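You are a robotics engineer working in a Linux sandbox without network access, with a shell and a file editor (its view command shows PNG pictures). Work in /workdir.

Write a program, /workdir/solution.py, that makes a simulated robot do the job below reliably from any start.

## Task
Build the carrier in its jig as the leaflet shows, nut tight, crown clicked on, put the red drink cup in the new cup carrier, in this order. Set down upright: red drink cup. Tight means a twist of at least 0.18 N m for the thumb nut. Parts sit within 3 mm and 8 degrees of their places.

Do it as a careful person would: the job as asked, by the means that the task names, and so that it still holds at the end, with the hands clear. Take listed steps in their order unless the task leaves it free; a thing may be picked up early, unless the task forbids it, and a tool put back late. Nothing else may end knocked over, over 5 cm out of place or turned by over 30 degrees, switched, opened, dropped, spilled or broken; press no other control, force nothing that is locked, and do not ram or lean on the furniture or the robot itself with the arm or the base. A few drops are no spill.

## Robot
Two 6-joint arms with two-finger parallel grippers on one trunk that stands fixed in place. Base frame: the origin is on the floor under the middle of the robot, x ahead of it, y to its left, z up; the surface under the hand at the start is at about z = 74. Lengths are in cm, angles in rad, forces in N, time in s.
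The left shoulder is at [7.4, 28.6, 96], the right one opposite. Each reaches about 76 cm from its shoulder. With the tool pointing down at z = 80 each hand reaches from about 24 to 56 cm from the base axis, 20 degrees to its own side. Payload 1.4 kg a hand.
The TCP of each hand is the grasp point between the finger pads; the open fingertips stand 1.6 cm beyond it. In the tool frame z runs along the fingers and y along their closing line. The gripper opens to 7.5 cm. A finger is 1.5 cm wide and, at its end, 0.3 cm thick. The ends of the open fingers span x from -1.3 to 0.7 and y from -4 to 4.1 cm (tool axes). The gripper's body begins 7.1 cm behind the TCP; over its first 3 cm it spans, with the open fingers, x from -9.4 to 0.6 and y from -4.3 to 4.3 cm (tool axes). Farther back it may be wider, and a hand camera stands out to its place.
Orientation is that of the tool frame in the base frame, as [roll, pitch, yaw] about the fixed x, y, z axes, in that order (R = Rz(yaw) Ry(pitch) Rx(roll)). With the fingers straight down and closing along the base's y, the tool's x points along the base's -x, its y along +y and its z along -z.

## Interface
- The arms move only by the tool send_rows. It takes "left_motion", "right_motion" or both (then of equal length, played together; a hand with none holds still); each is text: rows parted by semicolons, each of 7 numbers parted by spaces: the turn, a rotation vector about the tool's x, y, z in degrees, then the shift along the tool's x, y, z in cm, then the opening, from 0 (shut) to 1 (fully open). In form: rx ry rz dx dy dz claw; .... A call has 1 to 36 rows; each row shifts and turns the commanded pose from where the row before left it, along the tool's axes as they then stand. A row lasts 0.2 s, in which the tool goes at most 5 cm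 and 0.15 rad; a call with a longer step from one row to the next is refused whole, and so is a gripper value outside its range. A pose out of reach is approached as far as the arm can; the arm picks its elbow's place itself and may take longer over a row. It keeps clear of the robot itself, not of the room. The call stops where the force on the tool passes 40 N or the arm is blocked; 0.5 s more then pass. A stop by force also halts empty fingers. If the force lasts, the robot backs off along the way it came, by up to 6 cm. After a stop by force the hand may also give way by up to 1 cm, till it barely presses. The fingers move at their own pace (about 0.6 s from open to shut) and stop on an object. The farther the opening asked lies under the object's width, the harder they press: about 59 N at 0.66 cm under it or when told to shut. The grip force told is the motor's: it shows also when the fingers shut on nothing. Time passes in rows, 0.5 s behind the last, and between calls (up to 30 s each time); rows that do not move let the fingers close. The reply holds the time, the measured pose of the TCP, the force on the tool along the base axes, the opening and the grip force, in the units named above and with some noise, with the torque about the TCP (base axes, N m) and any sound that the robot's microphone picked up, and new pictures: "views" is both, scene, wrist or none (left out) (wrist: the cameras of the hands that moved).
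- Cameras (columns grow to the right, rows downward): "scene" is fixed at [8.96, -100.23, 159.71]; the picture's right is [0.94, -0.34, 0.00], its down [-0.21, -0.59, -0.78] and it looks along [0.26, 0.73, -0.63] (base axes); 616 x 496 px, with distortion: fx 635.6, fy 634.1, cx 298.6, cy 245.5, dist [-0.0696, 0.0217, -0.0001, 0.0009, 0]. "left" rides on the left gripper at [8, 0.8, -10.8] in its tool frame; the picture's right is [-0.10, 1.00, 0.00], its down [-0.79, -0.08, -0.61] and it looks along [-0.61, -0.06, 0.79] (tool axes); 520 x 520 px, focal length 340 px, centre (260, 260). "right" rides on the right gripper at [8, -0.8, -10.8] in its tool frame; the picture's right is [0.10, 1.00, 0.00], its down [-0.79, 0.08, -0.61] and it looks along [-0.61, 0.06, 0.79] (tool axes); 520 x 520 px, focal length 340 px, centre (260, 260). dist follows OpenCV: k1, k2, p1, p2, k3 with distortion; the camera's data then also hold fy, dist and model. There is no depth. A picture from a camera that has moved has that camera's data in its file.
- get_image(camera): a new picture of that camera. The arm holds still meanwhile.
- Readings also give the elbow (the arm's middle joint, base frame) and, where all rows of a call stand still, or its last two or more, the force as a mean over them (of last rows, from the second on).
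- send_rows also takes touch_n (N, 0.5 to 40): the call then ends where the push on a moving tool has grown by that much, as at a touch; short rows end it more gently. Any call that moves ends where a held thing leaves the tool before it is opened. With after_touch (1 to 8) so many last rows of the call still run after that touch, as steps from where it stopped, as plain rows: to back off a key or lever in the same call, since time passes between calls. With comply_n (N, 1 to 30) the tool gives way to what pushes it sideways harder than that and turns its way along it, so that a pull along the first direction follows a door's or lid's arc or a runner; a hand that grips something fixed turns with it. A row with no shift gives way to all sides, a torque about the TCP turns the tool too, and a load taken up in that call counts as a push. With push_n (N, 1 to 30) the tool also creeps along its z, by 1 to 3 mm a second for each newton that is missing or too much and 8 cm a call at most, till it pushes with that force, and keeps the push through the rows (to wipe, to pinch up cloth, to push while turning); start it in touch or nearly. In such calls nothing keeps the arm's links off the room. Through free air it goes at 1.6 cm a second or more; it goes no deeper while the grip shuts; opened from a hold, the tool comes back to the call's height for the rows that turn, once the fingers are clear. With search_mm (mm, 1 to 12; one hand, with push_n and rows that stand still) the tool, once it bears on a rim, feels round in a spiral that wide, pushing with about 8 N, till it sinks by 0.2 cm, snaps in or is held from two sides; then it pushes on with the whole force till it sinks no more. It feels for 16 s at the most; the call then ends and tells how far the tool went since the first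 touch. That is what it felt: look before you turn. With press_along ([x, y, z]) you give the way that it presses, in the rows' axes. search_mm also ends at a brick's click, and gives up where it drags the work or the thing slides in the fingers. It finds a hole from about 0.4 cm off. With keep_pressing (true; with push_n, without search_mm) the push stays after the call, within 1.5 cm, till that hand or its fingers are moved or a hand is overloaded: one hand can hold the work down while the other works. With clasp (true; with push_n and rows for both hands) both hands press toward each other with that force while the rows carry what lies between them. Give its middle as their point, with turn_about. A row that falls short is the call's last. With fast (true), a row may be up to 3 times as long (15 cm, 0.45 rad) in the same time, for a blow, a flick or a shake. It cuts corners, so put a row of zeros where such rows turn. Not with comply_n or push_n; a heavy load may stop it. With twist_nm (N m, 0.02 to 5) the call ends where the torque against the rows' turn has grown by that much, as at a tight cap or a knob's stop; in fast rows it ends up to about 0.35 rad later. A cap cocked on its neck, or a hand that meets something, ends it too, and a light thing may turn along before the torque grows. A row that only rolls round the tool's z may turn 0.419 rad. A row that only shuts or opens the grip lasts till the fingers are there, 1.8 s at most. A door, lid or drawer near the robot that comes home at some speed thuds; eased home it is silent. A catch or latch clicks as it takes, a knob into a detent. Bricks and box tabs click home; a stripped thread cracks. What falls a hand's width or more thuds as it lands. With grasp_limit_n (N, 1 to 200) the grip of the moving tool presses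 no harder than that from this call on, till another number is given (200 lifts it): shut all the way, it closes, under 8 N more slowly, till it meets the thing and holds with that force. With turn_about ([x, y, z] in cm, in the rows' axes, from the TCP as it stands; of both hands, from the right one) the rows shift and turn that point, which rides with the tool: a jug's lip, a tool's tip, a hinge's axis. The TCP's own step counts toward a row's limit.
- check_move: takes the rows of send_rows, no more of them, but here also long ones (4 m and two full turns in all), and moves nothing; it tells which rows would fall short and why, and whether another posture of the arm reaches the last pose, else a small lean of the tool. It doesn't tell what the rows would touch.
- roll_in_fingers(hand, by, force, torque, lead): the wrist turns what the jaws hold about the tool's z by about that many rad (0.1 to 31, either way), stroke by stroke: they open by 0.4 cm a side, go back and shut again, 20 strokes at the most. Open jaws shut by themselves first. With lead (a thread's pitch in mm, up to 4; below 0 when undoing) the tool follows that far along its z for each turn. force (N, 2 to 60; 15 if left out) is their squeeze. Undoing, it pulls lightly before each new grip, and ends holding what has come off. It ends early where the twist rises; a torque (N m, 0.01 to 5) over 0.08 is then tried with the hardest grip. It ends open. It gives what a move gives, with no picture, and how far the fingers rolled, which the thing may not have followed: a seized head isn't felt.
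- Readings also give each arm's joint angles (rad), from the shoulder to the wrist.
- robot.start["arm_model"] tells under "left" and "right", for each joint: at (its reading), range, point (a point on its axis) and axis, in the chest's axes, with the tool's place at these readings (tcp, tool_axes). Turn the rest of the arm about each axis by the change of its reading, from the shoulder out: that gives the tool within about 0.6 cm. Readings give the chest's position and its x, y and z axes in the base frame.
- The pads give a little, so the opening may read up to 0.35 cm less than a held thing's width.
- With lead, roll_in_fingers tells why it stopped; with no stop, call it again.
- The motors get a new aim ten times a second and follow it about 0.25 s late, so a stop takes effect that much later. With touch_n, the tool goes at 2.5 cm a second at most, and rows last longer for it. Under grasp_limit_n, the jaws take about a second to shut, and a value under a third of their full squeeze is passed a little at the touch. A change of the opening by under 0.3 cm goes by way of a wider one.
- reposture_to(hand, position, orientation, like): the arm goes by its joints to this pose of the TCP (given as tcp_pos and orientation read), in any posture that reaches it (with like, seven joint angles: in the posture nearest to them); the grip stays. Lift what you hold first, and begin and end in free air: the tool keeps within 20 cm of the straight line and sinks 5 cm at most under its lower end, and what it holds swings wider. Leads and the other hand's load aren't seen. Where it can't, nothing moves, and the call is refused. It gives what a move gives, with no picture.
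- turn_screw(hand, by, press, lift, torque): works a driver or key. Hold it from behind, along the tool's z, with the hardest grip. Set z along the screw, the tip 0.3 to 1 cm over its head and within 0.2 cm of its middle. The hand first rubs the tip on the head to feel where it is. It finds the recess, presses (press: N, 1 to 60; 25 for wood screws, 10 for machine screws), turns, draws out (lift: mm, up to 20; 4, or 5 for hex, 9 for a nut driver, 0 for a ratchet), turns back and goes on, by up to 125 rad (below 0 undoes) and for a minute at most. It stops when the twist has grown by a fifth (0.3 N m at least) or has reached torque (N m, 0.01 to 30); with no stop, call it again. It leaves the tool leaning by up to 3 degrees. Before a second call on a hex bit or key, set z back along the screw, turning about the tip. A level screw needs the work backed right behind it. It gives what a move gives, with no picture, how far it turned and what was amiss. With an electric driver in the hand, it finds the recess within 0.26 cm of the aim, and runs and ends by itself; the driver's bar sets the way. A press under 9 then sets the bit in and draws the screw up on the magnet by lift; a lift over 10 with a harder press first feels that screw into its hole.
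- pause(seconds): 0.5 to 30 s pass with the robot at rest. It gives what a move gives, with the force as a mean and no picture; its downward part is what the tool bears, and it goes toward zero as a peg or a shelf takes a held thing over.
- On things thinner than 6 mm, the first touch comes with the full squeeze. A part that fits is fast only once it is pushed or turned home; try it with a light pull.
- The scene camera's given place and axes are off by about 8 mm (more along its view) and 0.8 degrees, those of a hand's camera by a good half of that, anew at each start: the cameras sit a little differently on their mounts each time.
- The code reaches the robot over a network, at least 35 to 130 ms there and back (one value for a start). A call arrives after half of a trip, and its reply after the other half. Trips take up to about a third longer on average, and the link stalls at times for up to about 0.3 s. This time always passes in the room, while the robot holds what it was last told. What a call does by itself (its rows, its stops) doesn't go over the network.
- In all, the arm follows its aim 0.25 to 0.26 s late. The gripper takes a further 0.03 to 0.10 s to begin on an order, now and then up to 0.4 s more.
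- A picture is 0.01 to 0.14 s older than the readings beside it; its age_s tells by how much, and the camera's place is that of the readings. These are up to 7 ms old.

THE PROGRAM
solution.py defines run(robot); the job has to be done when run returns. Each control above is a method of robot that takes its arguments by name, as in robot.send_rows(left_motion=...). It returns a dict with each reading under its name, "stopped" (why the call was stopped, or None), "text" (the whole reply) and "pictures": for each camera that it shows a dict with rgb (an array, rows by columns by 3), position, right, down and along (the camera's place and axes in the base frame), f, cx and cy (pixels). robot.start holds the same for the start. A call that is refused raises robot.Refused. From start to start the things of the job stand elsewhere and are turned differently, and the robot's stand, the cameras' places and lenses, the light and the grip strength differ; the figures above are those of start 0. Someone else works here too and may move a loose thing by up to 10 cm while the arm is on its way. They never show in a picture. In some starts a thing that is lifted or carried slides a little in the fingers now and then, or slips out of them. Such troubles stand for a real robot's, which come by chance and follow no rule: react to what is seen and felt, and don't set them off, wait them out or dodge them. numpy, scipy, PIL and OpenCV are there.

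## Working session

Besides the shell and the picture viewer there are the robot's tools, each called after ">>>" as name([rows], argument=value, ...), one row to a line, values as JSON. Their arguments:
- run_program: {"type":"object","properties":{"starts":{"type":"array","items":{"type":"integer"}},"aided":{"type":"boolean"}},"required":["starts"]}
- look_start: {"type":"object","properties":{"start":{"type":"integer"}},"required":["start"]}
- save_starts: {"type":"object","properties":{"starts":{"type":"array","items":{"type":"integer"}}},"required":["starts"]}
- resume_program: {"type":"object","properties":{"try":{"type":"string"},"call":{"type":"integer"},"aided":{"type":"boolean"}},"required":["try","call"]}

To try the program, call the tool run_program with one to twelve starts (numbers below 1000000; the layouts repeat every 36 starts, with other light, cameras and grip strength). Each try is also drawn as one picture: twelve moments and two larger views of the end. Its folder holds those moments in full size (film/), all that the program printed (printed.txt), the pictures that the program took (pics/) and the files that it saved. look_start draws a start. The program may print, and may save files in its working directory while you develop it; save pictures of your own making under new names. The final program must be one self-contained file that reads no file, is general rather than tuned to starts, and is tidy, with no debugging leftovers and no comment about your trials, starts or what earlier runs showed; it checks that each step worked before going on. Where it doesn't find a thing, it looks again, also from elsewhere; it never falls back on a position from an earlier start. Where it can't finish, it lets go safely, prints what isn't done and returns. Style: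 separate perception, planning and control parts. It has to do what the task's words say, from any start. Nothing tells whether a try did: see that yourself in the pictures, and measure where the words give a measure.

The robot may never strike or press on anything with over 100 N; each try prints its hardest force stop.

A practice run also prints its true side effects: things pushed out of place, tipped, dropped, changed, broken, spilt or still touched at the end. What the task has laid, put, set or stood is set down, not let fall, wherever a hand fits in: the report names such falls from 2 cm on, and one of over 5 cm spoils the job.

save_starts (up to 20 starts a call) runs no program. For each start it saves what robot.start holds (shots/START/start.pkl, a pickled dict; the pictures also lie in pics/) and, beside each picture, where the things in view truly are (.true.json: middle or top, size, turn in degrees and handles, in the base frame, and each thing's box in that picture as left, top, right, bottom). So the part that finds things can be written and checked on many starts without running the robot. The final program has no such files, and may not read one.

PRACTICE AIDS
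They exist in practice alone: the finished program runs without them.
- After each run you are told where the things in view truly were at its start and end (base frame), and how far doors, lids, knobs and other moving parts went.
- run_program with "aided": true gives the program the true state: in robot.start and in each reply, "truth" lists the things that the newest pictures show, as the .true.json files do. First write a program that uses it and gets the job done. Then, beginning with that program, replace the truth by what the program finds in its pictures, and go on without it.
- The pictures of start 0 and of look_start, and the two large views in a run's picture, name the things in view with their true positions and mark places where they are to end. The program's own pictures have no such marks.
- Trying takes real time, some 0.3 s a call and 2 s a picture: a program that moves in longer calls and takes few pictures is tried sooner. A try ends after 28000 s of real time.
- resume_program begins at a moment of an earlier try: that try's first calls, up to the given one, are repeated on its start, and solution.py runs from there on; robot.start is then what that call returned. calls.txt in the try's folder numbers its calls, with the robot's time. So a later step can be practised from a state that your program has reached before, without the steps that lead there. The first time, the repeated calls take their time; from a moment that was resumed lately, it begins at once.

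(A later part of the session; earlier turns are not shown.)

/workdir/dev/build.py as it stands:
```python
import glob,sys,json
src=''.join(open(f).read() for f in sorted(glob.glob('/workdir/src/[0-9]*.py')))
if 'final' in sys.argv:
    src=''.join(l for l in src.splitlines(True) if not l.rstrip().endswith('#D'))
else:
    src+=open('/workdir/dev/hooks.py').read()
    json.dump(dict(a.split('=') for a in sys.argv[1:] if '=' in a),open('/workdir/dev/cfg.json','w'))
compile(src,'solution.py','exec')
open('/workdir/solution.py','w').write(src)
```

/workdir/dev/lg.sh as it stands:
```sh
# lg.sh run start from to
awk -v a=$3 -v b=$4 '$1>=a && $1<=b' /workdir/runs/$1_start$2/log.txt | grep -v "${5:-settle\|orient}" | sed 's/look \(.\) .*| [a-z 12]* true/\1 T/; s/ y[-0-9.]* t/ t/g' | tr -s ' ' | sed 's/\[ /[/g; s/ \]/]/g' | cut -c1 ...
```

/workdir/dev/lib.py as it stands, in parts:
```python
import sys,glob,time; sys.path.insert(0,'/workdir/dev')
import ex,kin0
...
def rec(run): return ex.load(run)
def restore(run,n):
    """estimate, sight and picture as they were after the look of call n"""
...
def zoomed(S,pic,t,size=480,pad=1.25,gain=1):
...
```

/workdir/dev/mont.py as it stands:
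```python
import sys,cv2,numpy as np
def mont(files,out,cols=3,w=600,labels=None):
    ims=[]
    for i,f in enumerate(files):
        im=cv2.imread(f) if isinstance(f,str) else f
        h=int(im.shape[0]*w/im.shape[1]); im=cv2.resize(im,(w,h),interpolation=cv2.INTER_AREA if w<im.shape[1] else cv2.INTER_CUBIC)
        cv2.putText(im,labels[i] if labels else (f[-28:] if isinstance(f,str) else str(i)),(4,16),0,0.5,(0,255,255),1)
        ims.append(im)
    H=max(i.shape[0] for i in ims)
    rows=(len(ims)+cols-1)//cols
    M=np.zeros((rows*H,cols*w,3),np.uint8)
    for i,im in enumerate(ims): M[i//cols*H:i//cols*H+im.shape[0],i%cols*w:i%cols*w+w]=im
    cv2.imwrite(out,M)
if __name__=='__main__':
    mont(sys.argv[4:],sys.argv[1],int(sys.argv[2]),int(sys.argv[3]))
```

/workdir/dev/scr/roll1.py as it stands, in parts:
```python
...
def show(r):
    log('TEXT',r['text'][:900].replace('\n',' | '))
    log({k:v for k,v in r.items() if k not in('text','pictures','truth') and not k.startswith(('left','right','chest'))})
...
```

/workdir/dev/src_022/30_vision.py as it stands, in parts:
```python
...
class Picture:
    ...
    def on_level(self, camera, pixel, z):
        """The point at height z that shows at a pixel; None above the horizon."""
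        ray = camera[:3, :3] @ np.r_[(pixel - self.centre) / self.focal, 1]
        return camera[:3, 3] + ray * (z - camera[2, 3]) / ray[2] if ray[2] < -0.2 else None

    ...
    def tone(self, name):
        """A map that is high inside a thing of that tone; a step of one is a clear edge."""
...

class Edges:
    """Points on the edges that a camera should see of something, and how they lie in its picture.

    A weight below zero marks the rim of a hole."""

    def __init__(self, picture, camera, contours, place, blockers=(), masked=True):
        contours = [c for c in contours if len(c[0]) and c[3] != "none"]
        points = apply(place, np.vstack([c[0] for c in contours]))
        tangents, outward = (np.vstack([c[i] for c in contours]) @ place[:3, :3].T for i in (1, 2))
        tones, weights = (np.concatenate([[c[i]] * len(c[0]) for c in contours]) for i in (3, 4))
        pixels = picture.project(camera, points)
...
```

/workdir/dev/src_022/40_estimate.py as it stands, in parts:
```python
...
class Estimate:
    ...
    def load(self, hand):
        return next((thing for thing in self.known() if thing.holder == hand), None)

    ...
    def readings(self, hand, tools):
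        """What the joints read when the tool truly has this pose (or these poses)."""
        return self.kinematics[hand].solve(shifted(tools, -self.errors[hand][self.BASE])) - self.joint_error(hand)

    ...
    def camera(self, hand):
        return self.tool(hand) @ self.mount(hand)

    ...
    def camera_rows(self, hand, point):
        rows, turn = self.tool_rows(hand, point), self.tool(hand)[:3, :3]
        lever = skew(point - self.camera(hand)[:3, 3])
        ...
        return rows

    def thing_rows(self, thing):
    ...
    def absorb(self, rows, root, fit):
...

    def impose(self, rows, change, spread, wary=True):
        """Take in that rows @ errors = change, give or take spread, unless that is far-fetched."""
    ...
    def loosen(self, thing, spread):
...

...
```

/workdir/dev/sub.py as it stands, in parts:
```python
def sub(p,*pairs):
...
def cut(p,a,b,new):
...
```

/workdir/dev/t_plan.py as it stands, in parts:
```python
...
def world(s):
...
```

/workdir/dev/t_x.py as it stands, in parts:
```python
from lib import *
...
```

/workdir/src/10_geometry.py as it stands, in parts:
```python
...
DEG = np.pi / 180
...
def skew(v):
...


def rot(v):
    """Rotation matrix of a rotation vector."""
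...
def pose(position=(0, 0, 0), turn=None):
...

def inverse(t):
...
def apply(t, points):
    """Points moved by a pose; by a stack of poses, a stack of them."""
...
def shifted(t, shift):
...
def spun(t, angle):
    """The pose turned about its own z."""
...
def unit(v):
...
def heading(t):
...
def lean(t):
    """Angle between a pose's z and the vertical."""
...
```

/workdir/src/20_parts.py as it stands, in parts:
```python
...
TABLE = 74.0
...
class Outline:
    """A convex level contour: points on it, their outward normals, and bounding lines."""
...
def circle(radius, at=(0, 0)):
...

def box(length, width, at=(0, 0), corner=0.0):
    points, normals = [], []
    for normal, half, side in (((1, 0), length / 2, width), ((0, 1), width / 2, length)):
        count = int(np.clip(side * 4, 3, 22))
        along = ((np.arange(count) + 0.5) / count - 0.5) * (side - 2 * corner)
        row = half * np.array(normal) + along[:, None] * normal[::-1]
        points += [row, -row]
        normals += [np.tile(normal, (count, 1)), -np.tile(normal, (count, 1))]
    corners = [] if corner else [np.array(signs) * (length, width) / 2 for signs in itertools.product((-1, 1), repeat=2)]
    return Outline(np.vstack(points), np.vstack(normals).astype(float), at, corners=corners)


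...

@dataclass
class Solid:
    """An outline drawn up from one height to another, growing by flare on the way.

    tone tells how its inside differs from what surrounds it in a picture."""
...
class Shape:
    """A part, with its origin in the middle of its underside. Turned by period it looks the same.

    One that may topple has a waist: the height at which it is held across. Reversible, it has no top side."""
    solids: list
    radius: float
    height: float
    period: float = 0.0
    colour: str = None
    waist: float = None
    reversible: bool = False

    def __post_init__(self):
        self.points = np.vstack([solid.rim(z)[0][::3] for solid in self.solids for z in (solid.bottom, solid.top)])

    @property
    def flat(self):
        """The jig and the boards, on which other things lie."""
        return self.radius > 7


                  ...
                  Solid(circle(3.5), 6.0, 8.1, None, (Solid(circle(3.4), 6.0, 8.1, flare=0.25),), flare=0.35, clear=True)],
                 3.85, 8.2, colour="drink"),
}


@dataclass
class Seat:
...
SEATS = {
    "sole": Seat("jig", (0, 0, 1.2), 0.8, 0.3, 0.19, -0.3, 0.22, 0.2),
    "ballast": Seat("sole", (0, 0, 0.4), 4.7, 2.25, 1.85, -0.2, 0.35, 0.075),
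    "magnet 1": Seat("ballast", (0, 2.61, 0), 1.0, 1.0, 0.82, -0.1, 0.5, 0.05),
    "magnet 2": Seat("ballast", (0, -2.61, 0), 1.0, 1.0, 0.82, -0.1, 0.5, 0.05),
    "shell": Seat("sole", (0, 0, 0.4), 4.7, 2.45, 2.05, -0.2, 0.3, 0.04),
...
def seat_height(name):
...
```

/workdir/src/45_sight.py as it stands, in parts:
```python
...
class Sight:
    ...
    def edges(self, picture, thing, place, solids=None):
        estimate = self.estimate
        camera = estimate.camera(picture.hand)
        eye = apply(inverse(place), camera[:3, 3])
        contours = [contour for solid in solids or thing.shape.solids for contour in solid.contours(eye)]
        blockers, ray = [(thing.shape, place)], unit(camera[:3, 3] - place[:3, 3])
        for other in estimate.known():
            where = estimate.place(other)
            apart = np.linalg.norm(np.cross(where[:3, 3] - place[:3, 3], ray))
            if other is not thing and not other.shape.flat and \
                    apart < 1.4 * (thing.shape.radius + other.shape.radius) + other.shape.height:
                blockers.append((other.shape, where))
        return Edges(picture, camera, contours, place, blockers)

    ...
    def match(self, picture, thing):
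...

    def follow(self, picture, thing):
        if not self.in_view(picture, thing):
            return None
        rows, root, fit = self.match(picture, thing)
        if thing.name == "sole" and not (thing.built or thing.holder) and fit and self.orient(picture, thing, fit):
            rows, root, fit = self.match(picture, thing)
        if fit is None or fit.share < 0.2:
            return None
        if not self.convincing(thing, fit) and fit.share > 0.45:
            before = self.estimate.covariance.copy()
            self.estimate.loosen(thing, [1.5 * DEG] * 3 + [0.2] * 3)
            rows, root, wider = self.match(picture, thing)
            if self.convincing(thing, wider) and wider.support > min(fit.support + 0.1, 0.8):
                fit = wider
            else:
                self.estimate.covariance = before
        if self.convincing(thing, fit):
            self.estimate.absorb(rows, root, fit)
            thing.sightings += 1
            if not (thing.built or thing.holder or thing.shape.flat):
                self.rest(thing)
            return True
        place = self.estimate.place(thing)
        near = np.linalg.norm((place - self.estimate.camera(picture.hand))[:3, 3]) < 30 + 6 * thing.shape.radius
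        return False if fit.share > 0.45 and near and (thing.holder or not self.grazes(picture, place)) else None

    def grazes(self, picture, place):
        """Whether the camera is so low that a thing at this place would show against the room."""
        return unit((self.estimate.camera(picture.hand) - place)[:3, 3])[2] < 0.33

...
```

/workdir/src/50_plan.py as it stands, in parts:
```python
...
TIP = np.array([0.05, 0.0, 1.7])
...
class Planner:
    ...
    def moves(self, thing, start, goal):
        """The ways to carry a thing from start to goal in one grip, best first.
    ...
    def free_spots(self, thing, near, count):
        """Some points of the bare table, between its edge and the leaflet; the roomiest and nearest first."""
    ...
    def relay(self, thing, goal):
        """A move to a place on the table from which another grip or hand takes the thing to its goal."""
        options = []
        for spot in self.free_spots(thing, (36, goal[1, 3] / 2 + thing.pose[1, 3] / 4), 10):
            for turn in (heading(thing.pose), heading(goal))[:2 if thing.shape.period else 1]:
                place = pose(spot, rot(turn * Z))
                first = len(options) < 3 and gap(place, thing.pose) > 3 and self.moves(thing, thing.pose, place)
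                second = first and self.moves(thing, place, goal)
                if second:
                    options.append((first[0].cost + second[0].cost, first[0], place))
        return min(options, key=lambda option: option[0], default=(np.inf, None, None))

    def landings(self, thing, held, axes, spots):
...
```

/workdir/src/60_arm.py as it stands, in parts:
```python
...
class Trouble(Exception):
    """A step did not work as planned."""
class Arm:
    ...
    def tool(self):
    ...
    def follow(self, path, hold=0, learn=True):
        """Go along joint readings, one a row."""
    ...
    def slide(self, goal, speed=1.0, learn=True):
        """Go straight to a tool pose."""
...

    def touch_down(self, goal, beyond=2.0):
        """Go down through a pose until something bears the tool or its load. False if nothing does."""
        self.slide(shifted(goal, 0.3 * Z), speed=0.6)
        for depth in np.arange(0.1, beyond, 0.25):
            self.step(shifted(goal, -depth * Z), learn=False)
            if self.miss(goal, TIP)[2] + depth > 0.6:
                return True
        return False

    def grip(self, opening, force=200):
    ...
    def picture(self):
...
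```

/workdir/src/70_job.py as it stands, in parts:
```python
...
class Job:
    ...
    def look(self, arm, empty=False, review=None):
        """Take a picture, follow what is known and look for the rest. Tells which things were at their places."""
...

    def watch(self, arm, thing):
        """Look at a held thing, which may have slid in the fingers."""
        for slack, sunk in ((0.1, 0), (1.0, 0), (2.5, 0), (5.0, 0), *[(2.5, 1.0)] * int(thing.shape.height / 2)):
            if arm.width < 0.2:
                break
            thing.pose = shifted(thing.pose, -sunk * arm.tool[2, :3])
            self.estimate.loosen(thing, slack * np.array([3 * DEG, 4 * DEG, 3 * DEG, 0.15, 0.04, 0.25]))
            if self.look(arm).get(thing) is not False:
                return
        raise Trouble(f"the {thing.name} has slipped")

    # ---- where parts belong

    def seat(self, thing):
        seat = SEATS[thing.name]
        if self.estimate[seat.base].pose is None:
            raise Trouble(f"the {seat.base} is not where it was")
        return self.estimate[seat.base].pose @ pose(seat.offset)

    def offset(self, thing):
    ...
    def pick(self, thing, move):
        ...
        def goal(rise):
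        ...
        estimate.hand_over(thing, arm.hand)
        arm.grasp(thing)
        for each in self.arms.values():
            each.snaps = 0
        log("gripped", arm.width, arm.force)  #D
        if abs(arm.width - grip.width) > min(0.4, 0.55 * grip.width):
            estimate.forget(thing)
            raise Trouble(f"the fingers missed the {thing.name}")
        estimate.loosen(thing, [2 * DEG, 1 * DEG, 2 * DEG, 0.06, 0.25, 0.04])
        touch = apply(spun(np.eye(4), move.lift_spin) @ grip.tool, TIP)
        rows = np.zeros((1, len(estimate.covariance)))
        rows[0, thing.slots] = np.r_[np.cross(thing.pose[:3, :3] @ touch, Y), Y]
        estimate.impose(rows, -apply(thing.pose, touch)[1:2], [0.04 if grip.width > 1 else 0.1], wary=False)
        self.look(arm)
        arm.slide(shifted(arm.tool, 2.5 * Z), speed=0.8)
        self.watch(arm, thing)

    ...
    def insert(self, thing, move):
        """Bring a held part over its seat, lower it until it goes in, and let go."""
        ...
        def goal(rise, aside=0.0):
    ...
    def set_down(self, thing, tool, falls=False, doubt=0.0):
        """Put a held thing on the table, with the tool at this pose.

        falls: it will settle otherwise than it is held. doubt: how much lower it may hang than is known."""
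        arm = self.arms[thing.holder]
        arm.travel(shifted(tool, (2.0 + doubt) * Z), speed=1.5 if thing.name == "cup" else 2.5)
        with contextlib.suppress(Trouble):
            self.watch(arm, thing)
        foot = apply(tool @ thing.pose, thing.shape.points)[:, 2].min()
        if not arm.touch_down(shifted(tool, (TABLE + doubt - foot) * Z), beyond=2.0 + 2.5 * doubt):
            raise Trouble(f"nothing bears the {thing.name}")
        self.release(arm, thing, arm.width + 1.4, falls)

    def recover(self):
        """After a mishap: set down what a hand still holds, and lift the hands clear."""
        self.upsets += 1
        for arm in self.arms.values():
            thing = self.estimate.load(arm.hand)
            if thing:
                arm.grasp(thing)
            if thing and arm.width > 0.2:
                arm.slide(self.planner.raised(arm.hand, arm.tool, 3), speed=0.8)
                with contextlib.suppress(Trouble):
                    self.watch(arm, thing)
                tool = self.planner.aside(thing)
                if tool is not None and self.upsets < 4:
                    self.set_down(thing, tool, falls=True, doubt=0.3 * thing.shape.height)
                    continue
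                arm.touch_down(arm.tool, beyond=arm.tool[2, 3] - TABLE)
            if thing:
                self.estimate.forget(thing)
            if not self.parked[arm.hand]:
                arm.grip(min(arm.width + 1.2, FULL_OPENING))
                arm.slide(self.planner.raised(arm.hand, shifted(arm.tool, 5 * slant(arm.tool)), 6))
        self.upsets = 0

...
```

```bash
cd /workdir/dev && cat > /tmp/e1.py <<'EOF'
import sys; sys.path.insert(0,'/workdir/dev')
from sub import *
sub('src/20_parts.py','''def box(length''','''def oval(length, width):
    ways = circle(width / 2).normals
    return Outline(ways * (length, width) / 2, unit(ways / (length, width)), (0, 0))


def box(length''',
'''                 3.85, 8.2, colour="drink"),
}
''','''                 3.85, 8.2, colour="drink"),
}
# Of the clear cup in a hand, only the drink shows well; the fingers press it oval along y.
HELD_DRINK = Solid(oval(6.72, 6.48), 5.9, 6.0, "drink", creases=False)
''')
sub('src/45_sight.py','''        camera = estimate.camera(picture.hand)
        eye = apply(inverse(place), camera[:3, 3])
''','''        camera = estimate.camera(picture.hand)
        if thing.name == "cup" and thing.holder:
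            place, solids = spun(place, heading(inverse(place) @ estimate.tool(thing.holder) @ pose(turn=rot(np.pi / 2 * Z)))), None
            place, solids = spun(place, np.pi / 2), [HELD_DRINK]
        eye = apply(inverse(place), camera[:3, 3])
''')
sub('src/45_sight.py','''            place, solids = spun(place, heading(inverse(place) @ estimate.tool(thing.holder) @ pose(turn=rot(np.pi / 2 * Z)))), None
            place, solids = spun(place, np.pi / 2), [HELD_DRINK]
''','''            closing = estimate.tool(thing.holder)[:3, 1] @ place[:3, :3]
            place, solids = spun(place, -np.arctan2(closing[0], closing[1])), [HELD_DRINK]
''')
EOF
python3 /tmp/e1.py; cat > t_oval2.py <<'EOF'
from lib import *
import lib
C=[]
for run,ns in (('028_start33',[682,684,686,721,723,725,728,739,745,755,764,808,817]),('025_start33',[683,685,692])):
  for n in ns:
    E,S,pic,d=restore(run,n);t=E['cup'];h=pic.hand
    if n in(682,721,683):
        E0=restore(run,{682:680,721:719,683:680}[n])[0];held=inverse(E.tool(h))@E0['cup'].pose
        held[1,3]-=apply(held,4*Z)[1]
    t.pose=held.copy()
    if n==692: t.pose=shifted(t.pose,-2*E.tool(h)[2,:3])
    E.covariance[t.slots]=0;E.covariance[:,t.slots]=0;E.loosen(t,[1*DEG]*3+[.2,.1,.25]);C.append((n,E,S,pic,t))
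for L,W in ((6.72,6.48),(6.7,6.52),(6.74,6.5),(6.66,6.56)):
    lib.HELD_DRINK=Solid(oval(L,W),5.9,6.0,'drink',creases=False);o=''
    for n,E,S,pic,t in C:
        f=S.match(pic,t)[2];o+=f' {f.support:.2f}/{f.twist[5]:.2f}' if f else ' none'
    print(L,W,o,f.share)
EOF
python3 t_oval2.py
```

```text
6.72 6.48  0.98/0.06 0.98/0.06 0.95/0.08 0.63/-0.11 0.62/-0.12 0.80/0.02 0.81/0.07 0.83/0.03 0.65/0.14 0.75/0.24 0.85/0.12 0.82/0.13 0.61/0.32 1.00/-0.04 1.00/-0.05 0.58/-0.28 0.75
6.7 6.52  0.98/0.01 0.98/0.01 0.95/0.06 0.73/-0.06 0.57/-0.15 0.73/0.03 0.73/0.07 0.79/-0.01 0.63/0.10 0.71/0.11 0.86/0.09 0.80/0.07 0.72/0.27 1.00/-0.05 1.00/-0.06 0.52/-0.23 0.7384615384615385
6.74 6.5  0.98/0.02 0.98/0.02 0.95/0.04 0.69/-0.09 0.63/-0.16 0.83/0.00 0.89/0.01 0.79/-0.02 0.58/0.09 0.79/0.16 0.86/0.09 0.83/0.08 0.63/0.12 1.00/-0.08 1.00/-0.08 0.46/-0.31 0.7538461538461538
6.66 6.56  0.98/0.01 0.98/0.01 0.77/0.06 0.62/-0.05 0.51/-0.15 0.67/0.06 0.64/0.12 0.75/0.01 0.57/0.09 0.79/0.03 0.72/0.11 0.72/0.07 0.70/0.23 1.00/-0.03 1.00/-0.03 0.51/-0.03 0.7230769230769231
```

```bash
cd /workdir/dev && cat >> t_oval2.py <<'EOF'
lib.HELD_DRINK=Solid(oval(6.74,6.5),5.9,6.0,'drink',creases=False);ims=[]
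for n,E,S,pic,t in C:
    if n in(721,745,817,692):
        rows,root,f=S.match(pic,t);E.absorb(rows,root,f);ims.append(zoomed(S,pic,t,400,.9,1.4))
cv2.imwrite('m1.png',np.hstack(ims))
EOF
python3 t_oval2.py >/dev/null
```

```text
(no output)
```

View /workdir/dev/m1.png

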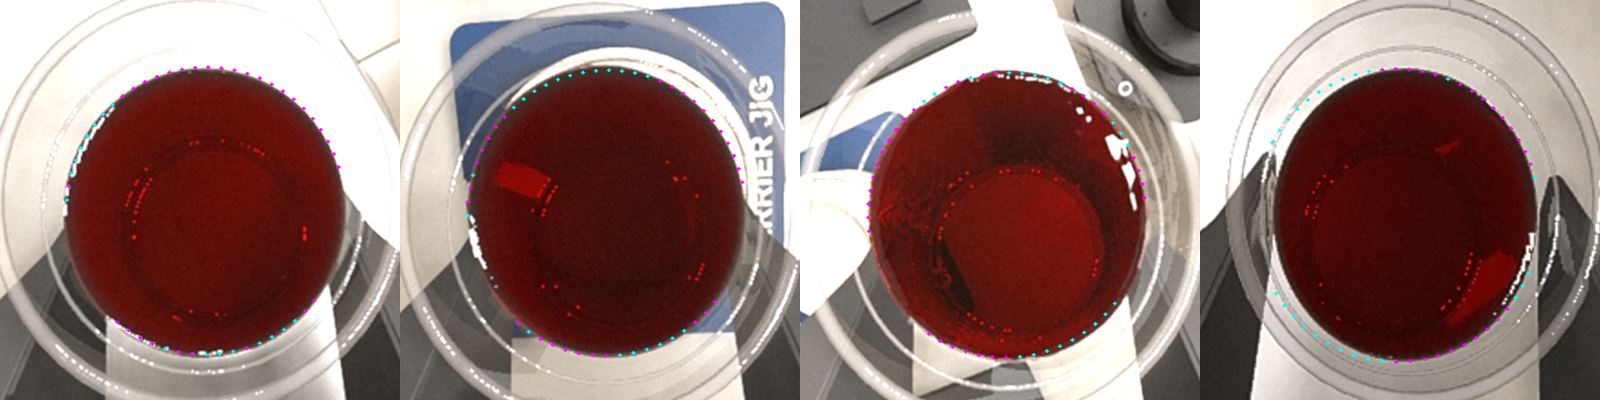

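```bash
cd /workdir/dev && cat > /tmp/e1.py <<'EOF'
import sys; sys.path.insert(0,'/workdir/dev')
from sub import *
cut('src/20_parts.py','def oval(','def box(','')
cut('src/20_parts.py','# Of the clear cup in a hand','\n\n@dataclass\nclass Seat','DRINK_LEVEL, DRINK_RADIUS = 6.0, 3.25\n')
cut('src/45_sight.py','        if thing.name == "cup" and thing.holder:','        eye = apply','')
sub('src/45_sight.py','''    def follow(self, picture, thing):
        if not self.in_view''','''    def follow(self, picture, thing):
        if thing.name == "cup" and thing.holder == picture.hand:
            return self.follow_drink(picture, thing)
        if not self.in_view''',
'''    def grazes(self''','''    def follow_drink(self, picture, cup):
        """Of the clear cup in a hand only the level round of its drink shows well; its size tells how far off it is."""
        estimate, place, camera = self.estimate, self.estimate.place(cup), self.estimate.camera(picture.hand)
        middle, eye = apply(place, DRINK_LEVEL * Z), camera[:3, 3]
        points = [picture.on_level(camera, pixel, middle[2]) for pixel in picture.border(cup.shape.colour)]
        if len(points) < 200 or any(point is None for point in points):
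            return False
        points = np.array(points)[:, :2]
        centre = np.linalg.lstsq(np.c_[2 * points, np.ones(len(points))], (points ** 2).sum(1), rcond=None)[0][:2]
        radii = np.linalg.norm(points - centre, axis=1)
        seen = eye + (np.r_[centre, middle[2]] - eye) * DRINK_RADIUS / radii.mean()
        rows = np.c_[-skew(middle - place[:3, 3]), np.eye(3)] @ estimate.thing_rows(cup)
        rows -= estimate.camera_rows(picture.hand, middle)[3:]
        return bool(radii.std() < 0.07 * radii.mean() and estimate.impose(rows, seen - middle, [0.08, 0.08, 0.25]))

    def grazes(self''')
sub('src/30_vision.py','''

class Edges:''','''
    def border(self, name):
        """The pixels round the largest patch of a colour, with its dents filled."""
        mask = (self.tone(name) > 0.5).astype(np.uint8)
        patches = cv2.findContours(mask, cv2.RETR_EXTERNAL, cv2.CHAIN_APPROX_NONE)[0]
        if not patches:
            return []
        filled = cv2.fillConvexPoly(np.zeros_like(mask), cv2.convexHull(max(patches, key=cv2.contourArea)), 1)
        return cv2.findContours(filled, cv2.RETR_EXTERNAL, cv2.CHAIN_APPROX_NONE)[0][0][:, 0]


class Edges:''')
cut('src/70_job.py','    def watch(self','    # ---- where parts belong','''    def watch(self, arm, thing):
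        """Look at a held thing, which may have slid in the fingers. Of the cup, no tilt would show."""
        turns = np.array([3, 4, 3]) * DEG * (0.1 if thing.name == "cup" else 1)
        for slack in (0.1, 1.0, 2.5, 5.0):
            if arm.width < 0.2:
                break
            self.estimate.loosen(thing, slack * np.r_[turns, 0.15, 0.04, 0.25])
            if self.look(arm).get(thing) is not False:
                return
        raise Trouble(f"the {thing.name} has slipped")

''')
sub('src/70_job.py','''(TABLE + doubt - foot) * Z), beyond=2.0 + 2.5 * doubt):''','''(TABLE + doubt - foot) * Z)):''',
'''                arm.touch_down(arm.tool, beyond=arm.tool[2, 3] - TABLE)
''','''                if not arm.touch_down(arm.tool):
                    raise Trouble(f"nothing bears the {thing.name}")
''',
'''        estimate.loosen(thing, [2 * DEG, 1 * DEG, 2 * DEG, 0.06, 0.25, 0.04])
''','''        estimate.loosen(thing, np.r_[np.array([2, 1, 2]) * DEG * thing.shape.swivel, 0.06, 0.25, 0.04])
''',
'''        """Look at a held thing, which may have slid in the fingers. Of the cup, no tilt would show."""
        turns = np.array([3, 4, 3]) * DEG * (0.1 if thing.name == "cup" else 1)
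''','''        """Look at a held thing, which may have slid in the fingers."""
''','''slack * np.r_[turns, 0.15, 0.04, 0.25]''','''slack * np.r_[np.array([3, 4, 3]) * DEG * thing.shape.swivel, 0.15, 0.04, 0.25]''')
sub('src/20_parts.py','''Reversible, it has no top side."""''','''Reversible, it has no top side.
    swivel tells how readily it turns in the fingers."""''','''    reversible: bool = False
''','''    reversible: bool = False
    swivel: float = 1.0
''','''3.85, 8.2, colour="drink")''','''3.85, 8.2, colour="drink", swivel=0.15)''')
sub('src/60_arm.py','''    def touch_down(self, goal, beyond=2.0):
        """Go down through a pose until something bears the tool or its load. False if nothing does."""
        self.slide(shifted(goal, 0.3 * Z), speed=0.6)
        for depth in np.arange(0.1, beyond, 0.25):''','''    def touch_down(self, goal):
        """Go down through a pose until something bears the tool or its load. False if nothing does, down to the table."""
        self.slide(shifted(goal, 0.3 * Z), speed=0.6)
        for depth in np.arange(0.1, apply(goal, TIP)[2] - TABLE + 1.8, 0.25):''')
EOF
python3 /tmp/e1.py; cat > t_oval3.py <<'EOF'
from lib import *
for run,ns in (('028_start33',[682,684,686,721,723,725,728,739,745,755,764,808,817]),('025_start33',[683,685,692])):
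  for n in ns:
    E,S,pic,d=restore(run,n);t=E['cup'];h=pic.hand
    if n in(682,721,683):
        E0=restore(run,{682:680,721:719,683:680}[n])[0];held=inverse(E.tool(h))@E0['cup'].pose
        held[1,3]-=apply(held,4*Z)[1]
    t.pose=held.copy()
    E.covariance[t.slots]=0;E.covariance[:,t.slots]=0
    for slack in(1,2.5,5):
        E.loosen(t,slack*np.r_[[.5*DEG]*3,.15,.04,.25])
        if S.follow(pic,t): break
    else: slack=None
    tr=[x for x in d['truth'] if 'drink' in x['name']][0]
    print(n,slack,apply(E.place(t),4.1*Z)-E['jig'].pose[:3,3],np.array(tr['centre'])-[54.5,15,74],round(lean(E.place(t))/DEG,1),tr['tilt'])
EOF
python3 t_oval3.py
```

```text
682 1 [ -6.63 -41.36   4.13] [ -6.4 -41.2   4.1] 0.2 0
684 1 [ -6.8  -41.22   5.59] [ -6.6 -41.1   5.5] 1.0 1
686 1 [-14.47 -32.89   5.36] [-14.2 -33.    5.5] 4.4 5
721 1 [-13.92 -32.41   4.11] [-13.6 -32.6   4.1] 0.2 0
723 1 [-14.12 -31.85   4.47] [-13.9 -32.    4.2] 2.9 3
725 1 [-0.94 -0.31 15.38] [-0.7 -0.3 15.4] 4.9 3
728 1 [-1.04  0.44 12.38] [-0.8  0.4 12.3] 8.4 7
739 1 [-0.56  0.18 11.24] [-0.4  0.1 11.2] 6.7 5
745 1 [-0.4  0.6 11.5] [-0.2  0.5 11.4] 16.7 11
755 1 [-0.89  0.87 13.92] [-0.7  0.7 13.8] 18.0 13
764 1 [-14.2    1.82  17.17] [-14.    1.6  17. ] 18.7 15
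808 1 [-14.49   1.89  13.53] [-14.3   1.7  13.4] 18.0 15
817 1 [-14.86   1.62  25.34] [-14.8   1.5  25.3] 18.0 15
683 1 [ -6.64 -41.26   4.07] [ -6.4 -41.2   4.1] 0.2 0
685 1 [ -6.91 -41.09   5.64] [ -6.7 -41.1   5.5] 1.3 1
692 5 [-10.41 -38.32   3.73] [-10.4 -38.5   4.2] 4.7 2
```

```bash
cd /workdir && python3 dev/build.py ck=/workdir/runs/022_start33/ck_0667_cup.pkl
```

```text
(no output)
```

>>> resume_program(try="022_start33", call=667, aided=true)

```text
start 33: the program ran to its end; ended at 1272 s after 80 calls; force stops 0; side effects: none; picture: runs/029_start33/film.png
truly, at the start (base frame, cm): carrier jig middle [54.5, 15.0, 74.8], turned -90.0 degrees; carrier sole middle [63.1, 49.6, 77.7], turned -90.0 degrees; ballast weight middle [50.8, 49.1, 75.7], turned -90.0 degrees; sensor magnet middle [38.4, 16.9, 75.0], turned 135.0 degrees; sensor magnet middle [43.2, 16.2, 75.0], turned 12.0 degrees; carrier shell middle [63.6, 35.9, 77.2], turned -90.0 degrees; washer middle [44.1, 1.1, 76.2], turned -90.0 degrees; thumb nut middle [44.7, -13.7, 74.8], turned -8.0 degrees; carrier crown middle [58.8, -6.7, 77.0], turned 90.0 degrees; red drink cup middle [48.1, -26.2, 78.1], turned 81.0 degrees; new cup carrier top [58.8, -6.7, 77.8], turned 90.0 degrees; crown parts board middle [51.0, -2.5, 75.0], turned -90.0 degrees; sole parts board middle [58.3, 42.6, 74.6], turned -90.0 degrees
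truly, at the end (base frame, cm): carrier jig middle [54.5, 15.0, 74.8], turned -90.0 degrees; carrier sole middle [55.3, 15.1, 77.7], turned -92.0 degrees; carrier shell middle [54.4, 15.1, 77.6], turned -90.0 degrees; carrier crown middle [54.4, 15.1, 80.0], turned 46.0 degrees; red drink cup middle [54.4, 15.1, 85.0], turned 121.0 degrees; new cup carrier top [54.4, 15.1, 80.8], turned 46.0 degrees; crown parts board middle [51.0, -2.5, 75.0], turned -90.0 degrees; sole parts board middle [58.3, 42.6, 74.6], turned -90.0 degrees
```

```bash
cd /workdir/dev && bash lg.sh 029 33 667 830 | head -80
```

```text
 667 ===== cup clock 1104 real 1041
 667 seated? cup [199.17 -369.14 -68.22] 0.15 0.0
 667 seated? cup [199.17 -369.14 -68.22] 0.15 0.0
 667 relay right [40.1 -18. 74.] 16.54 None
 670 r T [-6.4 -41.2 4.1] t0 est [-6.73 -41.32 4.12] t0.1
 672 r T [-6.4 -41.2 4.1] t0 est [-6.71 -41.32 4.12] t0.1
 674 r T [-6.4 -41.2 4.1] t0 est [-6.7 -41.32 4.12] t0.1
 678 creep [0.38 0.1 0.83]
 680 r T [-6.4 -41.2 4.1] t0 est [-6.67 -41.33 4.11] t0.1
 680 before grip [-1.07 -1.19 -2.] [-0.4 -0.2 2.2]
 681 gripped 6.49 [0.7 -1.2 2.4]
 682 r T [-6.5 -41.2 4.1] t0 est [-6.73 -41.29 4.01] t0.4
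 684 r T [-6.7 -41.1 5.5] t1 est [-6.86 -41.17 5.52] t1.1
 686 r T [-14.4 -33.1 4.3] t4 est [-14.61 -32.74 5.31] t1.0
 692 r T [-14.3 -32.5 4.1] t0 est [-14.59 -32.49 4.11] t0.1
 692 seated? cup [82.38 -346.64 -68.68] 0.23 0.0
 692 seated? cup [82.38 -346.64 -68.68] 0.23 0.0
 692 seated? cup [82.38 -346.64 -68.68] 0.23 0.0
 692 move cup left 9.06 45.0
 696 l T [-14.3 -32.5 4.1] t0 est [-14.57 -32.49 4.11] t0.1
 698 l T [-14.3 -32.5 4.1] t0 est [-14.67 -32.59 4.12] t0.5
 700 l T [-14.3 -32.5 4.1] t0 est [-14.68 -32.64 4.11] t0.4
 704 creep [0.18 -1.75 -0.05]
 705 TROUBLE the fingers do not get down to the cup
 711 r T [-14.2 -32.5 4.1] t0 est [-14.51 -32.52 4.11] t0.1
 711 seated? cup [83.6 -346.26 -68.6] 0.18 0.0
 711 seated? cup [83.6 -346.26 -68.6] 0.18 0.0
 711 move cup left 9.14 45.0
 714 l T [-14.2 -32.5 4.1] t0 est [-14.49 -32.55 4.11] t0.0
 716 l T [-14.2 -32.5 4.1] t0 est [-14.5 -32.55 4.11] t0.0
 718 l T [-14.2 -32.5 4.1] t0 est [-14.5 -32.54 4.11] t0.0
 722 creep [-0.64 -1.27 9.45]
 725 l T [-14.2 -32.5 4.1] t0 est [-14.5 -32.54 4.11] t0.1
 725 before grip [6.52 4.23 -2.3] [-2.2 2.9 3.8]
 726 gripped 6.34 [-3.7 4.9 4.7]
 727 l T [-13.8 -32.7 4.1] t0 est [-14.13 -32.71 4.06] t0.4
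 729 l T [-14.2 -32.1 4.3] t3 est [-14.51 -32.04 4.38] t2.8
 731 l T [-0.6 -0.2 14.8] t1 est [-0.83 -0.26 14.68] t1.8
 733 l T [-0.5 0.2 12.6] t0 est [-0.73 0.19 12.5] t1.2
 733 ===== over cup clock 1246 real 1258
 737 creep [-0.61 0.48 -0.13]
 737 hover [-0.61 0.48 12.37] [-2.9 -0.6 -0.8]
 739 l T [-0.3 0.2 11.] t1 est [-0.5 0.2 10.92] t0.7
 739 pressed [-4. 1.44 -0.11] [-0.6 -0.1 0.2]
 741 l T [-0.1 0.2 11.] t1 est [-0.35 0.23 10.92] t0.4
 741 pressed [-2.33 1.62 -0.11] [-3.1 -0.2 1.8]
 745 l T [-0.1 0.1 11.] t0 est [-0.23 0.15 11.09] t0.1
 745 seated? cup [-1.57 -0.35 1.62] 0.13 0.0
 747 l T [-0.1 0.1 11.] t0 est [-0.15 0.14 10.96] t0.0
 747 seated? cup [-0.75 -0.06 0.16] 0.15 0.0
 747 END clock 1272 real 1298
```

```bash
cd /workdir/dev && python3 t_x.py 029_start33 drink 700 708;python3 t_x.py 029_start33 drink 718 731; python3 - <<'EOF'
from lib import *
L=rec('029_start33')
for i in (704,705,722,723,724,725,726,728):
    n,k,d=L[i-667];print(i,np.array(d['left_joint angles']),d['left_orientation'],{a:b for a,b in d.items() if 'reach' in a or a=='stopped'})
EOF
```

```text
700 1 1171.5 l [ 34.4  -19.33  84.54] 7.5 0.1 [ 1. -8. -1.]  ([40.2, -17.5, 78.1], 0)
701 3 1172.9 l [ 34.44 -19.15  84.16] 7.5 0.0 [-0. -3. -2.]  
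702 3 1174.1 l [ 34.56 -19.23  84.12] 7.5 0.0 [ 0. -7. -2.]  
703 3 1175.2 l [ 34.63 -19.22  84.25] 7.5 0.0 [ 2. -5. -1.]  
704 3 1176.4 l [ 34.62 -19.2   84.09] 7.5 0.1 [ 0. -7. -1.]  
705 22 1181.3 l [ 39.91 -18.94  79.75] 7.5 0.0 [-2.  8.  2.]  
706 1 1182.1 l [ 39.9  -18.9   79.69] 7.5 0.0 [-2.  7.  2.]  
707 13 1185.3 l [ 34.8  -19.2   85.84] 7.5 0.1 [ 1.  0. -3.]  
718 1 1216.6 l [ 41.9  -13.34  84.23] 7.5 0.0 [-0.  1. -0.]  ([40.3, -17.5, 78.1], 0)
719 3 1217.9 l [ 42.17 -13.5   84.74] 7.5 0.0 [-4.  3.  1.]  
720 3 1219.0 l [ 42.58 -13.7   84.89] 7.5 0.0 [-6.  3.  0.]  
721 3 1220.2 l [ 42.67 -13.61  84.87] 7.5 0.0 [ 0. -0.  1.]  
722 3 1221.3 l [ 42.67 -13.51  84.81] 7.5 0.1 [-5.  2.  1.]  
723 24 1226.7 l [ 40.4  -17.94  78.95] 7.5 0.1 [-4.  5.  1.]  
724 6 1228.5 l [ 40.45 -17.87  78.33] 7.48 0.1 [-2.  2.  4.]  
725 1 1229.2 l [ 40.46 -17.87  78.32] 7.48 0.0 [-2.  3.  4.]  ([40.3, -17.5, 78.1], 0)
726 1 1230.8 l [ 40.5  -17.88  78.26] 6.34 12.1 [-4.  5.  5.]  
727 1 1231.5 l [ 40.5  -17.88  78.26] 6.32 10.9 [-4.  4.  4.]  ([40.7, -17.7, 78.1], 0)
728 7 1233.7 l [ 40.23 -17.2   78.81] 6.32 11.0 [ 7. -4. -4.]  
729 1 1234.4 l [ 40.22 -17.21  78.81] 6.32 11.1 [ 6. -4. -5.]  ([40.3, -17.1, 78.3], 3)
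730 35 1242.1 l [53.71 15.53 88.57] 6.32 10.8 [ 5.  0. -3.]  
704 [ 1.31  1.28  0.    0.67  1.06  2.36 -1.7 ] [3.088, -0.792, 0.208] {'stopped': None}
705 [ 1.21  1.39  0.    0.64  0.87  2.34 -1.83] [3.058, -0.794, 0.23] {'stopped': None}
722 [0.61 1.29 0.   0.63 1.1  0.79 1.7 ] [-3.091, -0.787, -2.126] {'stopped': None}
723 [0.7  1.4  0.   0.64 0.89 0.81 1.83] [-3.101, -0.789, -2.11] {'stopped': None}
724 [0.7  1.41 0.   0.64 0.89 0.83 1.83] [-3.101, -0.768, -2.107] {'stopped': None}
725 [0.7  1.41 0.   0.64 0.89 0.83 1.83] [-3.101, -0.768, -2.107] {'stopped': None}
726 [0.7  1.41 0.   0.64 0.89 0.83 1.84] [-3.11, -0.764, -2.094] {'stopped': None}
728 [0.7  1.36 0.   0.69 0.92 0.86 1.84] [-3.14, -0.728, -2.068] {'stopped': None}
```

```bash
cd /workdir/dev && cat t_cupplan.py
```

```text
from t_plan import *
for g in grips('cup'):
    p=apply(g.tool,gripper_points('right',7.5));r=np.hypot(p[:,0],p[:,1]);zc=p[:,2].clip(0,8.2)
    d=np.hypot((r-(2.7+zc*.125+.35*(zc>7.8))),p[:,2]-zc)
    palm=apply(g.tool,np.array([(x,0,-7.1) for x in np.arange(-9.4,.7,.5)]))
    print('fingers',d.min().round(2),'palm',np.hypot(palm[:,0]-4.1,palm[:,2]-8.2).min().round(2),'lowest',p[:,2].min().round(2))
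rng=np.random.default_rng(0)
for s in range(36):
    E=world(s);P=Planner(E);J=E['jig'].pose
    for name in list(SEATS)[:-1]:
        if E[name].pose is not None: E[name].pose=pose((*J[:2,3],seat_height(name)),J[:3,:3]);E[name].built=True
    t=E['cup']
    if t.pose is None: print(s,'unseen');continue
    out=f'{s:2d} jig {J[:2,3].round()} cup {t.pose[:2,3].round()}'
    goal=pose((*J[:2,3],seat_height('cup')));m=P.moves(t,t.pose,goal)
    if m: 
        m=m[0];a,b=spun(t.pose,m.lift_spin)@m.grip.tool,spun(goal,m.set_spin)@m.grip.tool
        E.joints[m.hand]=E.readings(m.hand,shifted(a,2.5*Z));E.hand_over(t,m.hand);t.pose=inverse(m.grip.tool)
        path=P.route(m.hand,P.raised(m.hand,shifted(b,2*Z),2.5),6.4)
        out+=f' {m.hand[0]} {m.cost:.1f} {E.readings(m.hand,a)} '+('NOROUTE' if path is None else f'lean {max(map(lean,E.tool(m.hand,path)@t.pose))/DEG:.0f} top {(E.tool(m.hand,path)@t.pose)[:,2,3].max()-74:.0f}')
    else:
        c,mv,pl=P.relay(t,goal);out+=f' relay {c:.1f} {pl[:2,3] if mv else None}'
    print(out,flush=True)
```

```bash
cd /workdir/dev && cat > t_cuprel.py <<'EOF'
from t_plan import *
for s in map(int,sys.argv[1:]):
    E=world(s);P=Planner(E);J=E['jig'].pose
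    for name in list(SEATS)[:-1]:
        if E[name].pose is not None: E[name].pose=pose((*J[:2,3],seat_height(name)),J[:3,:3]);E[name].built=True
    t=E['cup'];goal=pose((*J[:2,3],seat_height('cup')))
    print(s,'jig',J[:2,3].round(),'cup',t.pose[:2,3].round(),'boards',[E[n].pose[:2,3].round() for n in('crown board','sole board') if E[n].pose is not None])
    def el(m,a,b): return '%s%.1f(%.2f %.2f)'%(m.hand[0],m.cost,E.readings(m.hand,spun(a,m.lift_spin)@m.grip.tool)[2],E.readings(m.hand,spun(b,m.set_spin)@m.grip.tool)[2])
    o=''
    spots=P.free_spots(t,(36,goal[1,3]/2+t.pose[1,3]/4),10)+[np.r_[x,y,75.2] for x,y in [E['crown board'].pose[:2,3]+[dx,0] for dx in(-8,-3)]]
    for sp in spots:
        pl=pose(sp);a=P.moves(t,t.pose,pl);b=a and P.moves(t,pl,goal)
        o+=f' {sp[:2].round()}'+(f' {el(a[0],t.pose,pl)} {el(b[0],pl,goal)};' if b else '-')
    print('   ',o,flush=True)
EOF
timeout 550 python3 t_cuprel.py 8 22 23 24 30 31 32 33; timeout 300 python3 t_cupplan.py | cut -c1-120 | awk '{print}' | tail -36 | grep -v relay | awk '{$2="";print}' | cut -c1-110
```

```text
8 jig [54. 10.] cup [ 58. -28.] boards [array([53., -9.]), array([54., 36.])]
     [40.  6.] r8.4(1.05 1.10) l8.4(1.41 0.98); [40. 12.] r8.7(1.05 0.90) l8.2(1.44 1.16); [ 40. -24.]- [ 46. -24.]- [40. 18.] r9.9(1.05 0.59) l8.1(1.43 0.98); [ 40. -30.]- [ 52. -26.]- [ 46. -30.]- [ 52. -32.]- [ 40. -36.]- [45. -9.] r8.2(1.19 1.36) l8.7(1.04 0.98); [50. -9.] r8.4(1.05 1.24) l8.9(0.80 0.98);
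22 jig [50. 15.] cup [ 43. -24.] boards [array([49., -3.]), array([48., 43.])]
     [35. 10.] r8.0(1.51 1.13) l7.8(1.57 1.27); [35. 16.] r8.4(1.51 1.20) l7.7(1.71 1.27); [ 35. -20.] r6.8(1.51 1.70) l8.7(0.98 1.49); [ 41. -20.]- [35. 22.]- [ 47. -20.]- [ 35. -26.]- [ 41. -26.]- [ 51. -24.]- [ 47. -28.]- [41. -3.] r7.7(1.51 1.34) l8.3(1.32 1.27); [46. -3.] r8.0(1.51 1.24) l8.4(1.16 1.27);
23 jig [54. 10.] cup [ 67. -30.] boards [array([52., -8.]), array([54., 33.])]
     [40.  6.] r9.1(0.62 1.10) l8.4(1.41 0.98); [40. 12.] r9.4(0.62 0.90) l8.2(1.44 1.16); [ 40. -24.]- [ 46. -24.]- [ 52. -24.]- [ 40. -30.]- [ 46. -30.]- [ 52. -30.]- [ 40. -36.]- [ 46. -36.]- [44. -8.] r9.0(0.62 1.41) l8.7(1.11 0.98); [50. -8.] r9.1(0.62 1.20) l8.8(0.90 0.98);
24 jig [54.  5.] cup [ 56. -32.] boards [array([ 48., -14.]), array([57., 31.])]
     [40.  0.] r8.1(1.01 1.27) l8.5(1.27 0.99); [40.  6.] r8.4(1.01 1.10) l8.4(1.41 0.99); [40. 12.] r8.7(1.01 0.90) l8.3(1.44 1.16); [ 40. -32.]- [ 46. -30.]- [ 52. -30.]- [ 44. -36.]- [ 50. -36.]- [ 40. -40.]- [ 56. -34.]- [ 40. -14.] r7.6(1.01 1.44) l8.8(1.05 0.99); [ 46. -14.] r7.9(1.18 1.27) l9.1(0.87 0.99);
30 jig [50. 15.] cup [ 38. -25.] boards [array([55., -5.]), array([50., 44.])]
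     [35.  2.] r7.5(1.62 1.39) l8.7(2.11 1.49); [35. -4.] r7.1(1.64 1.42) l8.4(1.34 1.49); [35.  8.] r7.7(1.62 1.21) l7.8(1.46 1.27); [ 35. -10.] r6.9(1.62 1.56) l8.5(1.14 1.49); [35. 14.] r8.1(1.62 1.30) l7.7(1.61 1.27); [ 35. -16.] r6.5(1.62 1.57) l8.6(1.21 1.49); [ 39. -20.] r6.8(1.64 1.57) l9.7(0.46 1.49); [35. 20.]- [35. 26.]- [ 45. -22.]- [47. -5.] r7.7(1.64 1.08) l8.4(0.93 1.27); [52. -5.] r7.9(1.62 1.06) l8.7(1.08 1.27);
31 jig [54.  5.] cup [ 41. -30.] boards [array([ 53., -14.]), array([58., 30.])]
     [40.  0.] r7.6(1.46 1.27) l8.5(1.27 0.99); [40.  6.] r7.8(1.46 1.10) l8.4(1.41 0.99); [40. 12.] r8.1(1.46 0.90) l8.3(1.44 1.16); [40. 18.] r9.2(1.46 0.60) l8.3(1.63 0.99); [ 40. -30.]- [ 46. -30.]- [ 52. -30.]- [ 40. -36.]- [ 46. -36.]- [40. 24.]- [ 45. -14.] r7.4(1.47 1.31) l9.0(0.82 1.16); [ 50. -14.]-
32 jig [54.  5.] cup [ 52. -37.] boards [array([ 54., -14.]), array([56., 31.])]
     [40.  2.] r8.0(1.14 1.11) l8.6(1.40 0.98); [40.  8.] r8.4(1.14 0.90) l8.3(1.29 0.98); [ 40. -28.]- [ 46. -28.]- [40. 14.] r8.6(1.14 1.11) l8.2(1.42 0.98); [ 40. -34.]- [ 52. -30.]- [ 46. -34.]- [ 52. -36.]- [ 40. -40.]- [ 46. -14.] r7.9(1.25 1.26) l9.1(0.73 1.16); [ 51. -14.]-
33 jig [54. 15.] cup [ 48. -26.] boards [array([51., -2.]), array([58., 43.])]
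     [40. 12.] r8.4(1.38 0.99) l8.3(1.66 1.12); [ 40. -18.] r7.4(1.38 1.61) l9.3(0.60 1.30); [40. 18.] r9.5(1.37 0.60) l8.1(1.61 1.12); [ 46. -18.]- [40. 24.]- [ 52. -18.]- [ 40. -24.]- [ 46. -24.]- [ 52. -24.]- [ 40. -30.]- [43. -2.] r7.9(1.38 1.16) l8.5(1.05 1.12); [48. -2.] r8.2(1.38 1.04) l8.7(1.13 1.30);
0  [40. 0.] cup [ 42. -36.] r 7.9 [-0.56 0.97 1.59 0.95 0.86 1.05] lean 0 top 11
1  [44. 10.] cup [ 42. -26.] r 8.3 [-0.28 1.01 1.5 1.04 0.88 0.97] lean 0 top 11
2  [44. 10.] cup [ 33. -23.] r 8.0 [-0.18 0.91 1.76 1.04 1. 0.69] lean 0 top 11
3  [40. 5.] cup [ 30. -29.] r 7.5 [ 0.48 0.88 1.85 1.04 2.07 -0.58] lean 0 top 11
4  [50. 5.] cup [ 56. -32.] r 8.8 [-0.35 1.15 1.19 0.81 0.79 1.57] lean 0 top 11
5  [50. 5.] cup [ 49. -33.] r 8.6 [-0.42 1.08 1.34 0.96 0.81 1.23] lean 0 top 11
6  [44. 0.] cup [ 47. -37.] r 8.2 [-0.52 1.12 1.26 1.08 0.84 1.1 ] lean 0 top 11
7  [50. 5.] cup [ 44. -35.] r 8.5 [-0.5 0.99 1.54 0.92 0.84 1.13] lean 0 top 11
9  [44. 5.] cup [ 59. -32.] r 8.7 [ 0.25 1.17 1.14 0.73 2.35 -1.72] lean 0 top 11
10  [40. -5.] cup [ 52. -43.] r 8.0 [-0.59 1.11 1.27 0.83 0.79 1.48] lean 0 top 11
11  [44. -5.] cup [ 51. -46.] r 8.2 [-0.66 1.16 1.16 0.95 0.79 1.38] lean 0 top 11
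12  [44. 5.] cup [ 35. -40.] r 7.9 [ 0.09 0.93 1.71 1.03 2.19 -0.79] lean 0 top 11
13  [50. 5.] cup [ 57. -35.] r 8.8 [-0.39 1.26 0.95 0.97 0.79 1.51] lean 0 top 11
14  [50. 5.] cup [ 62. -38.] r 9.1 [-0.4 1.19 1.11 0.56 0.83 1.98] lean 0 top 11
15  [50. -5.] cup [ 59. -48.] r 8.8 [-0.06 1.18 1.12 0.61 2.33 -1.9 ] lean 0 top 11
16  [50. -5.] cup [ 48. -51.] r 8.4 [-0.15 1.2 1.09 1.05 2.34 -1.29] lean 0 top 11
17  [44. 5.] cup [ 56. -37.] r 8.6 [ 0.16 1.15 1.18 0.79 2.36 -1.6 ] lean 0 top 11
18  [50. -5.] cup [ 42. -44.] r 8.2 [-0.75 1.04 1.45 1.03 0.86 1.03] lean 0 top 11
19  [44. 15.] cup [ 49. -20.] r 9.1 [ 0.56 1.1 1.3 0.95 2.33 -1.28] lean 0 top 11
20  [40. 0.] cup [ 41. -44.] r 7.9 [-0.77 1.02 1.49 1.02 0.87 1.01] lean 0 top 11
21  [44. -5.] cup [ 36. -44.] r 7.8 [-0.85 0.93 1.7 0.96 0.9 0.92] lean 0 top 11
25  [44. 0.] cup [ 42. -45.] r 8.1 [-0.75 1.06 1.4 1.06 0.86 1.03] lean 0 top 11
26  [54. -5.] cup [ 60. -47.] r 8.8 [-0.04 1.23 1.01 0.68 2.33 -1.87] lean 0 top 11
27  [44. 5.] cup [ 42. -30.] r 8.2 [ 0.39 0.96 1.62 0.93 2.28 -1.04] lean 0 top 11
28  [44. 5.] cup [ 41. -29.] r 8.1 [-0.36 1.02 1.5 1.1 0.92 0.87] lean 0 top 11
29  [44. 10.] cup [ 37. -32.] r 8.0 [-0.47 0.96 1.65 1.08 0.97 0.75] lean 0 top 11
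34  [50. 5.] cup [ 56. -32.] r 8.8 [-0.36 1.13 1.22 0.8 0.79 1.56] lean 0 top 11
35  [50. -5.] cup [ 44. -46.] r 8.3 [-0.04 1.06 1.38 0.99 2.31 -1.15] lean 0 top 11
```

```bash
cd /workdir/dev && cat > /tmp/e1.py <<'EOF'
import sys; sys.path.insert(0,'/workdir/dev')
from sub import *
sub('src/50_plan.py','''                    options.append((first[0].cost + second[0].cost, first[0], place))
        return min(options, key=lambda option: option[0], default=(np.inf, None, None))
''','''                    costs = first[0].cost, second[0].cost
                    options.append((max(costs), sum(costs), first[0], place))
        return min(options, key=lambda option: option[0])[1:] if options else (np.inf, None, None)
''')
sub('src/45_sight.py','[0.08, 0.08, 0.25]','[0.08, 0.08, 0.17]')
EOF
python3 /tmp/e1.py; cd ..; python3 dev/build.py; rm -rf dev/src_030; cp -r src dev/src_030; df -h /workdir | tail -1
```

```text
/dev/vda        252G  5.6G   76G   7% /
```

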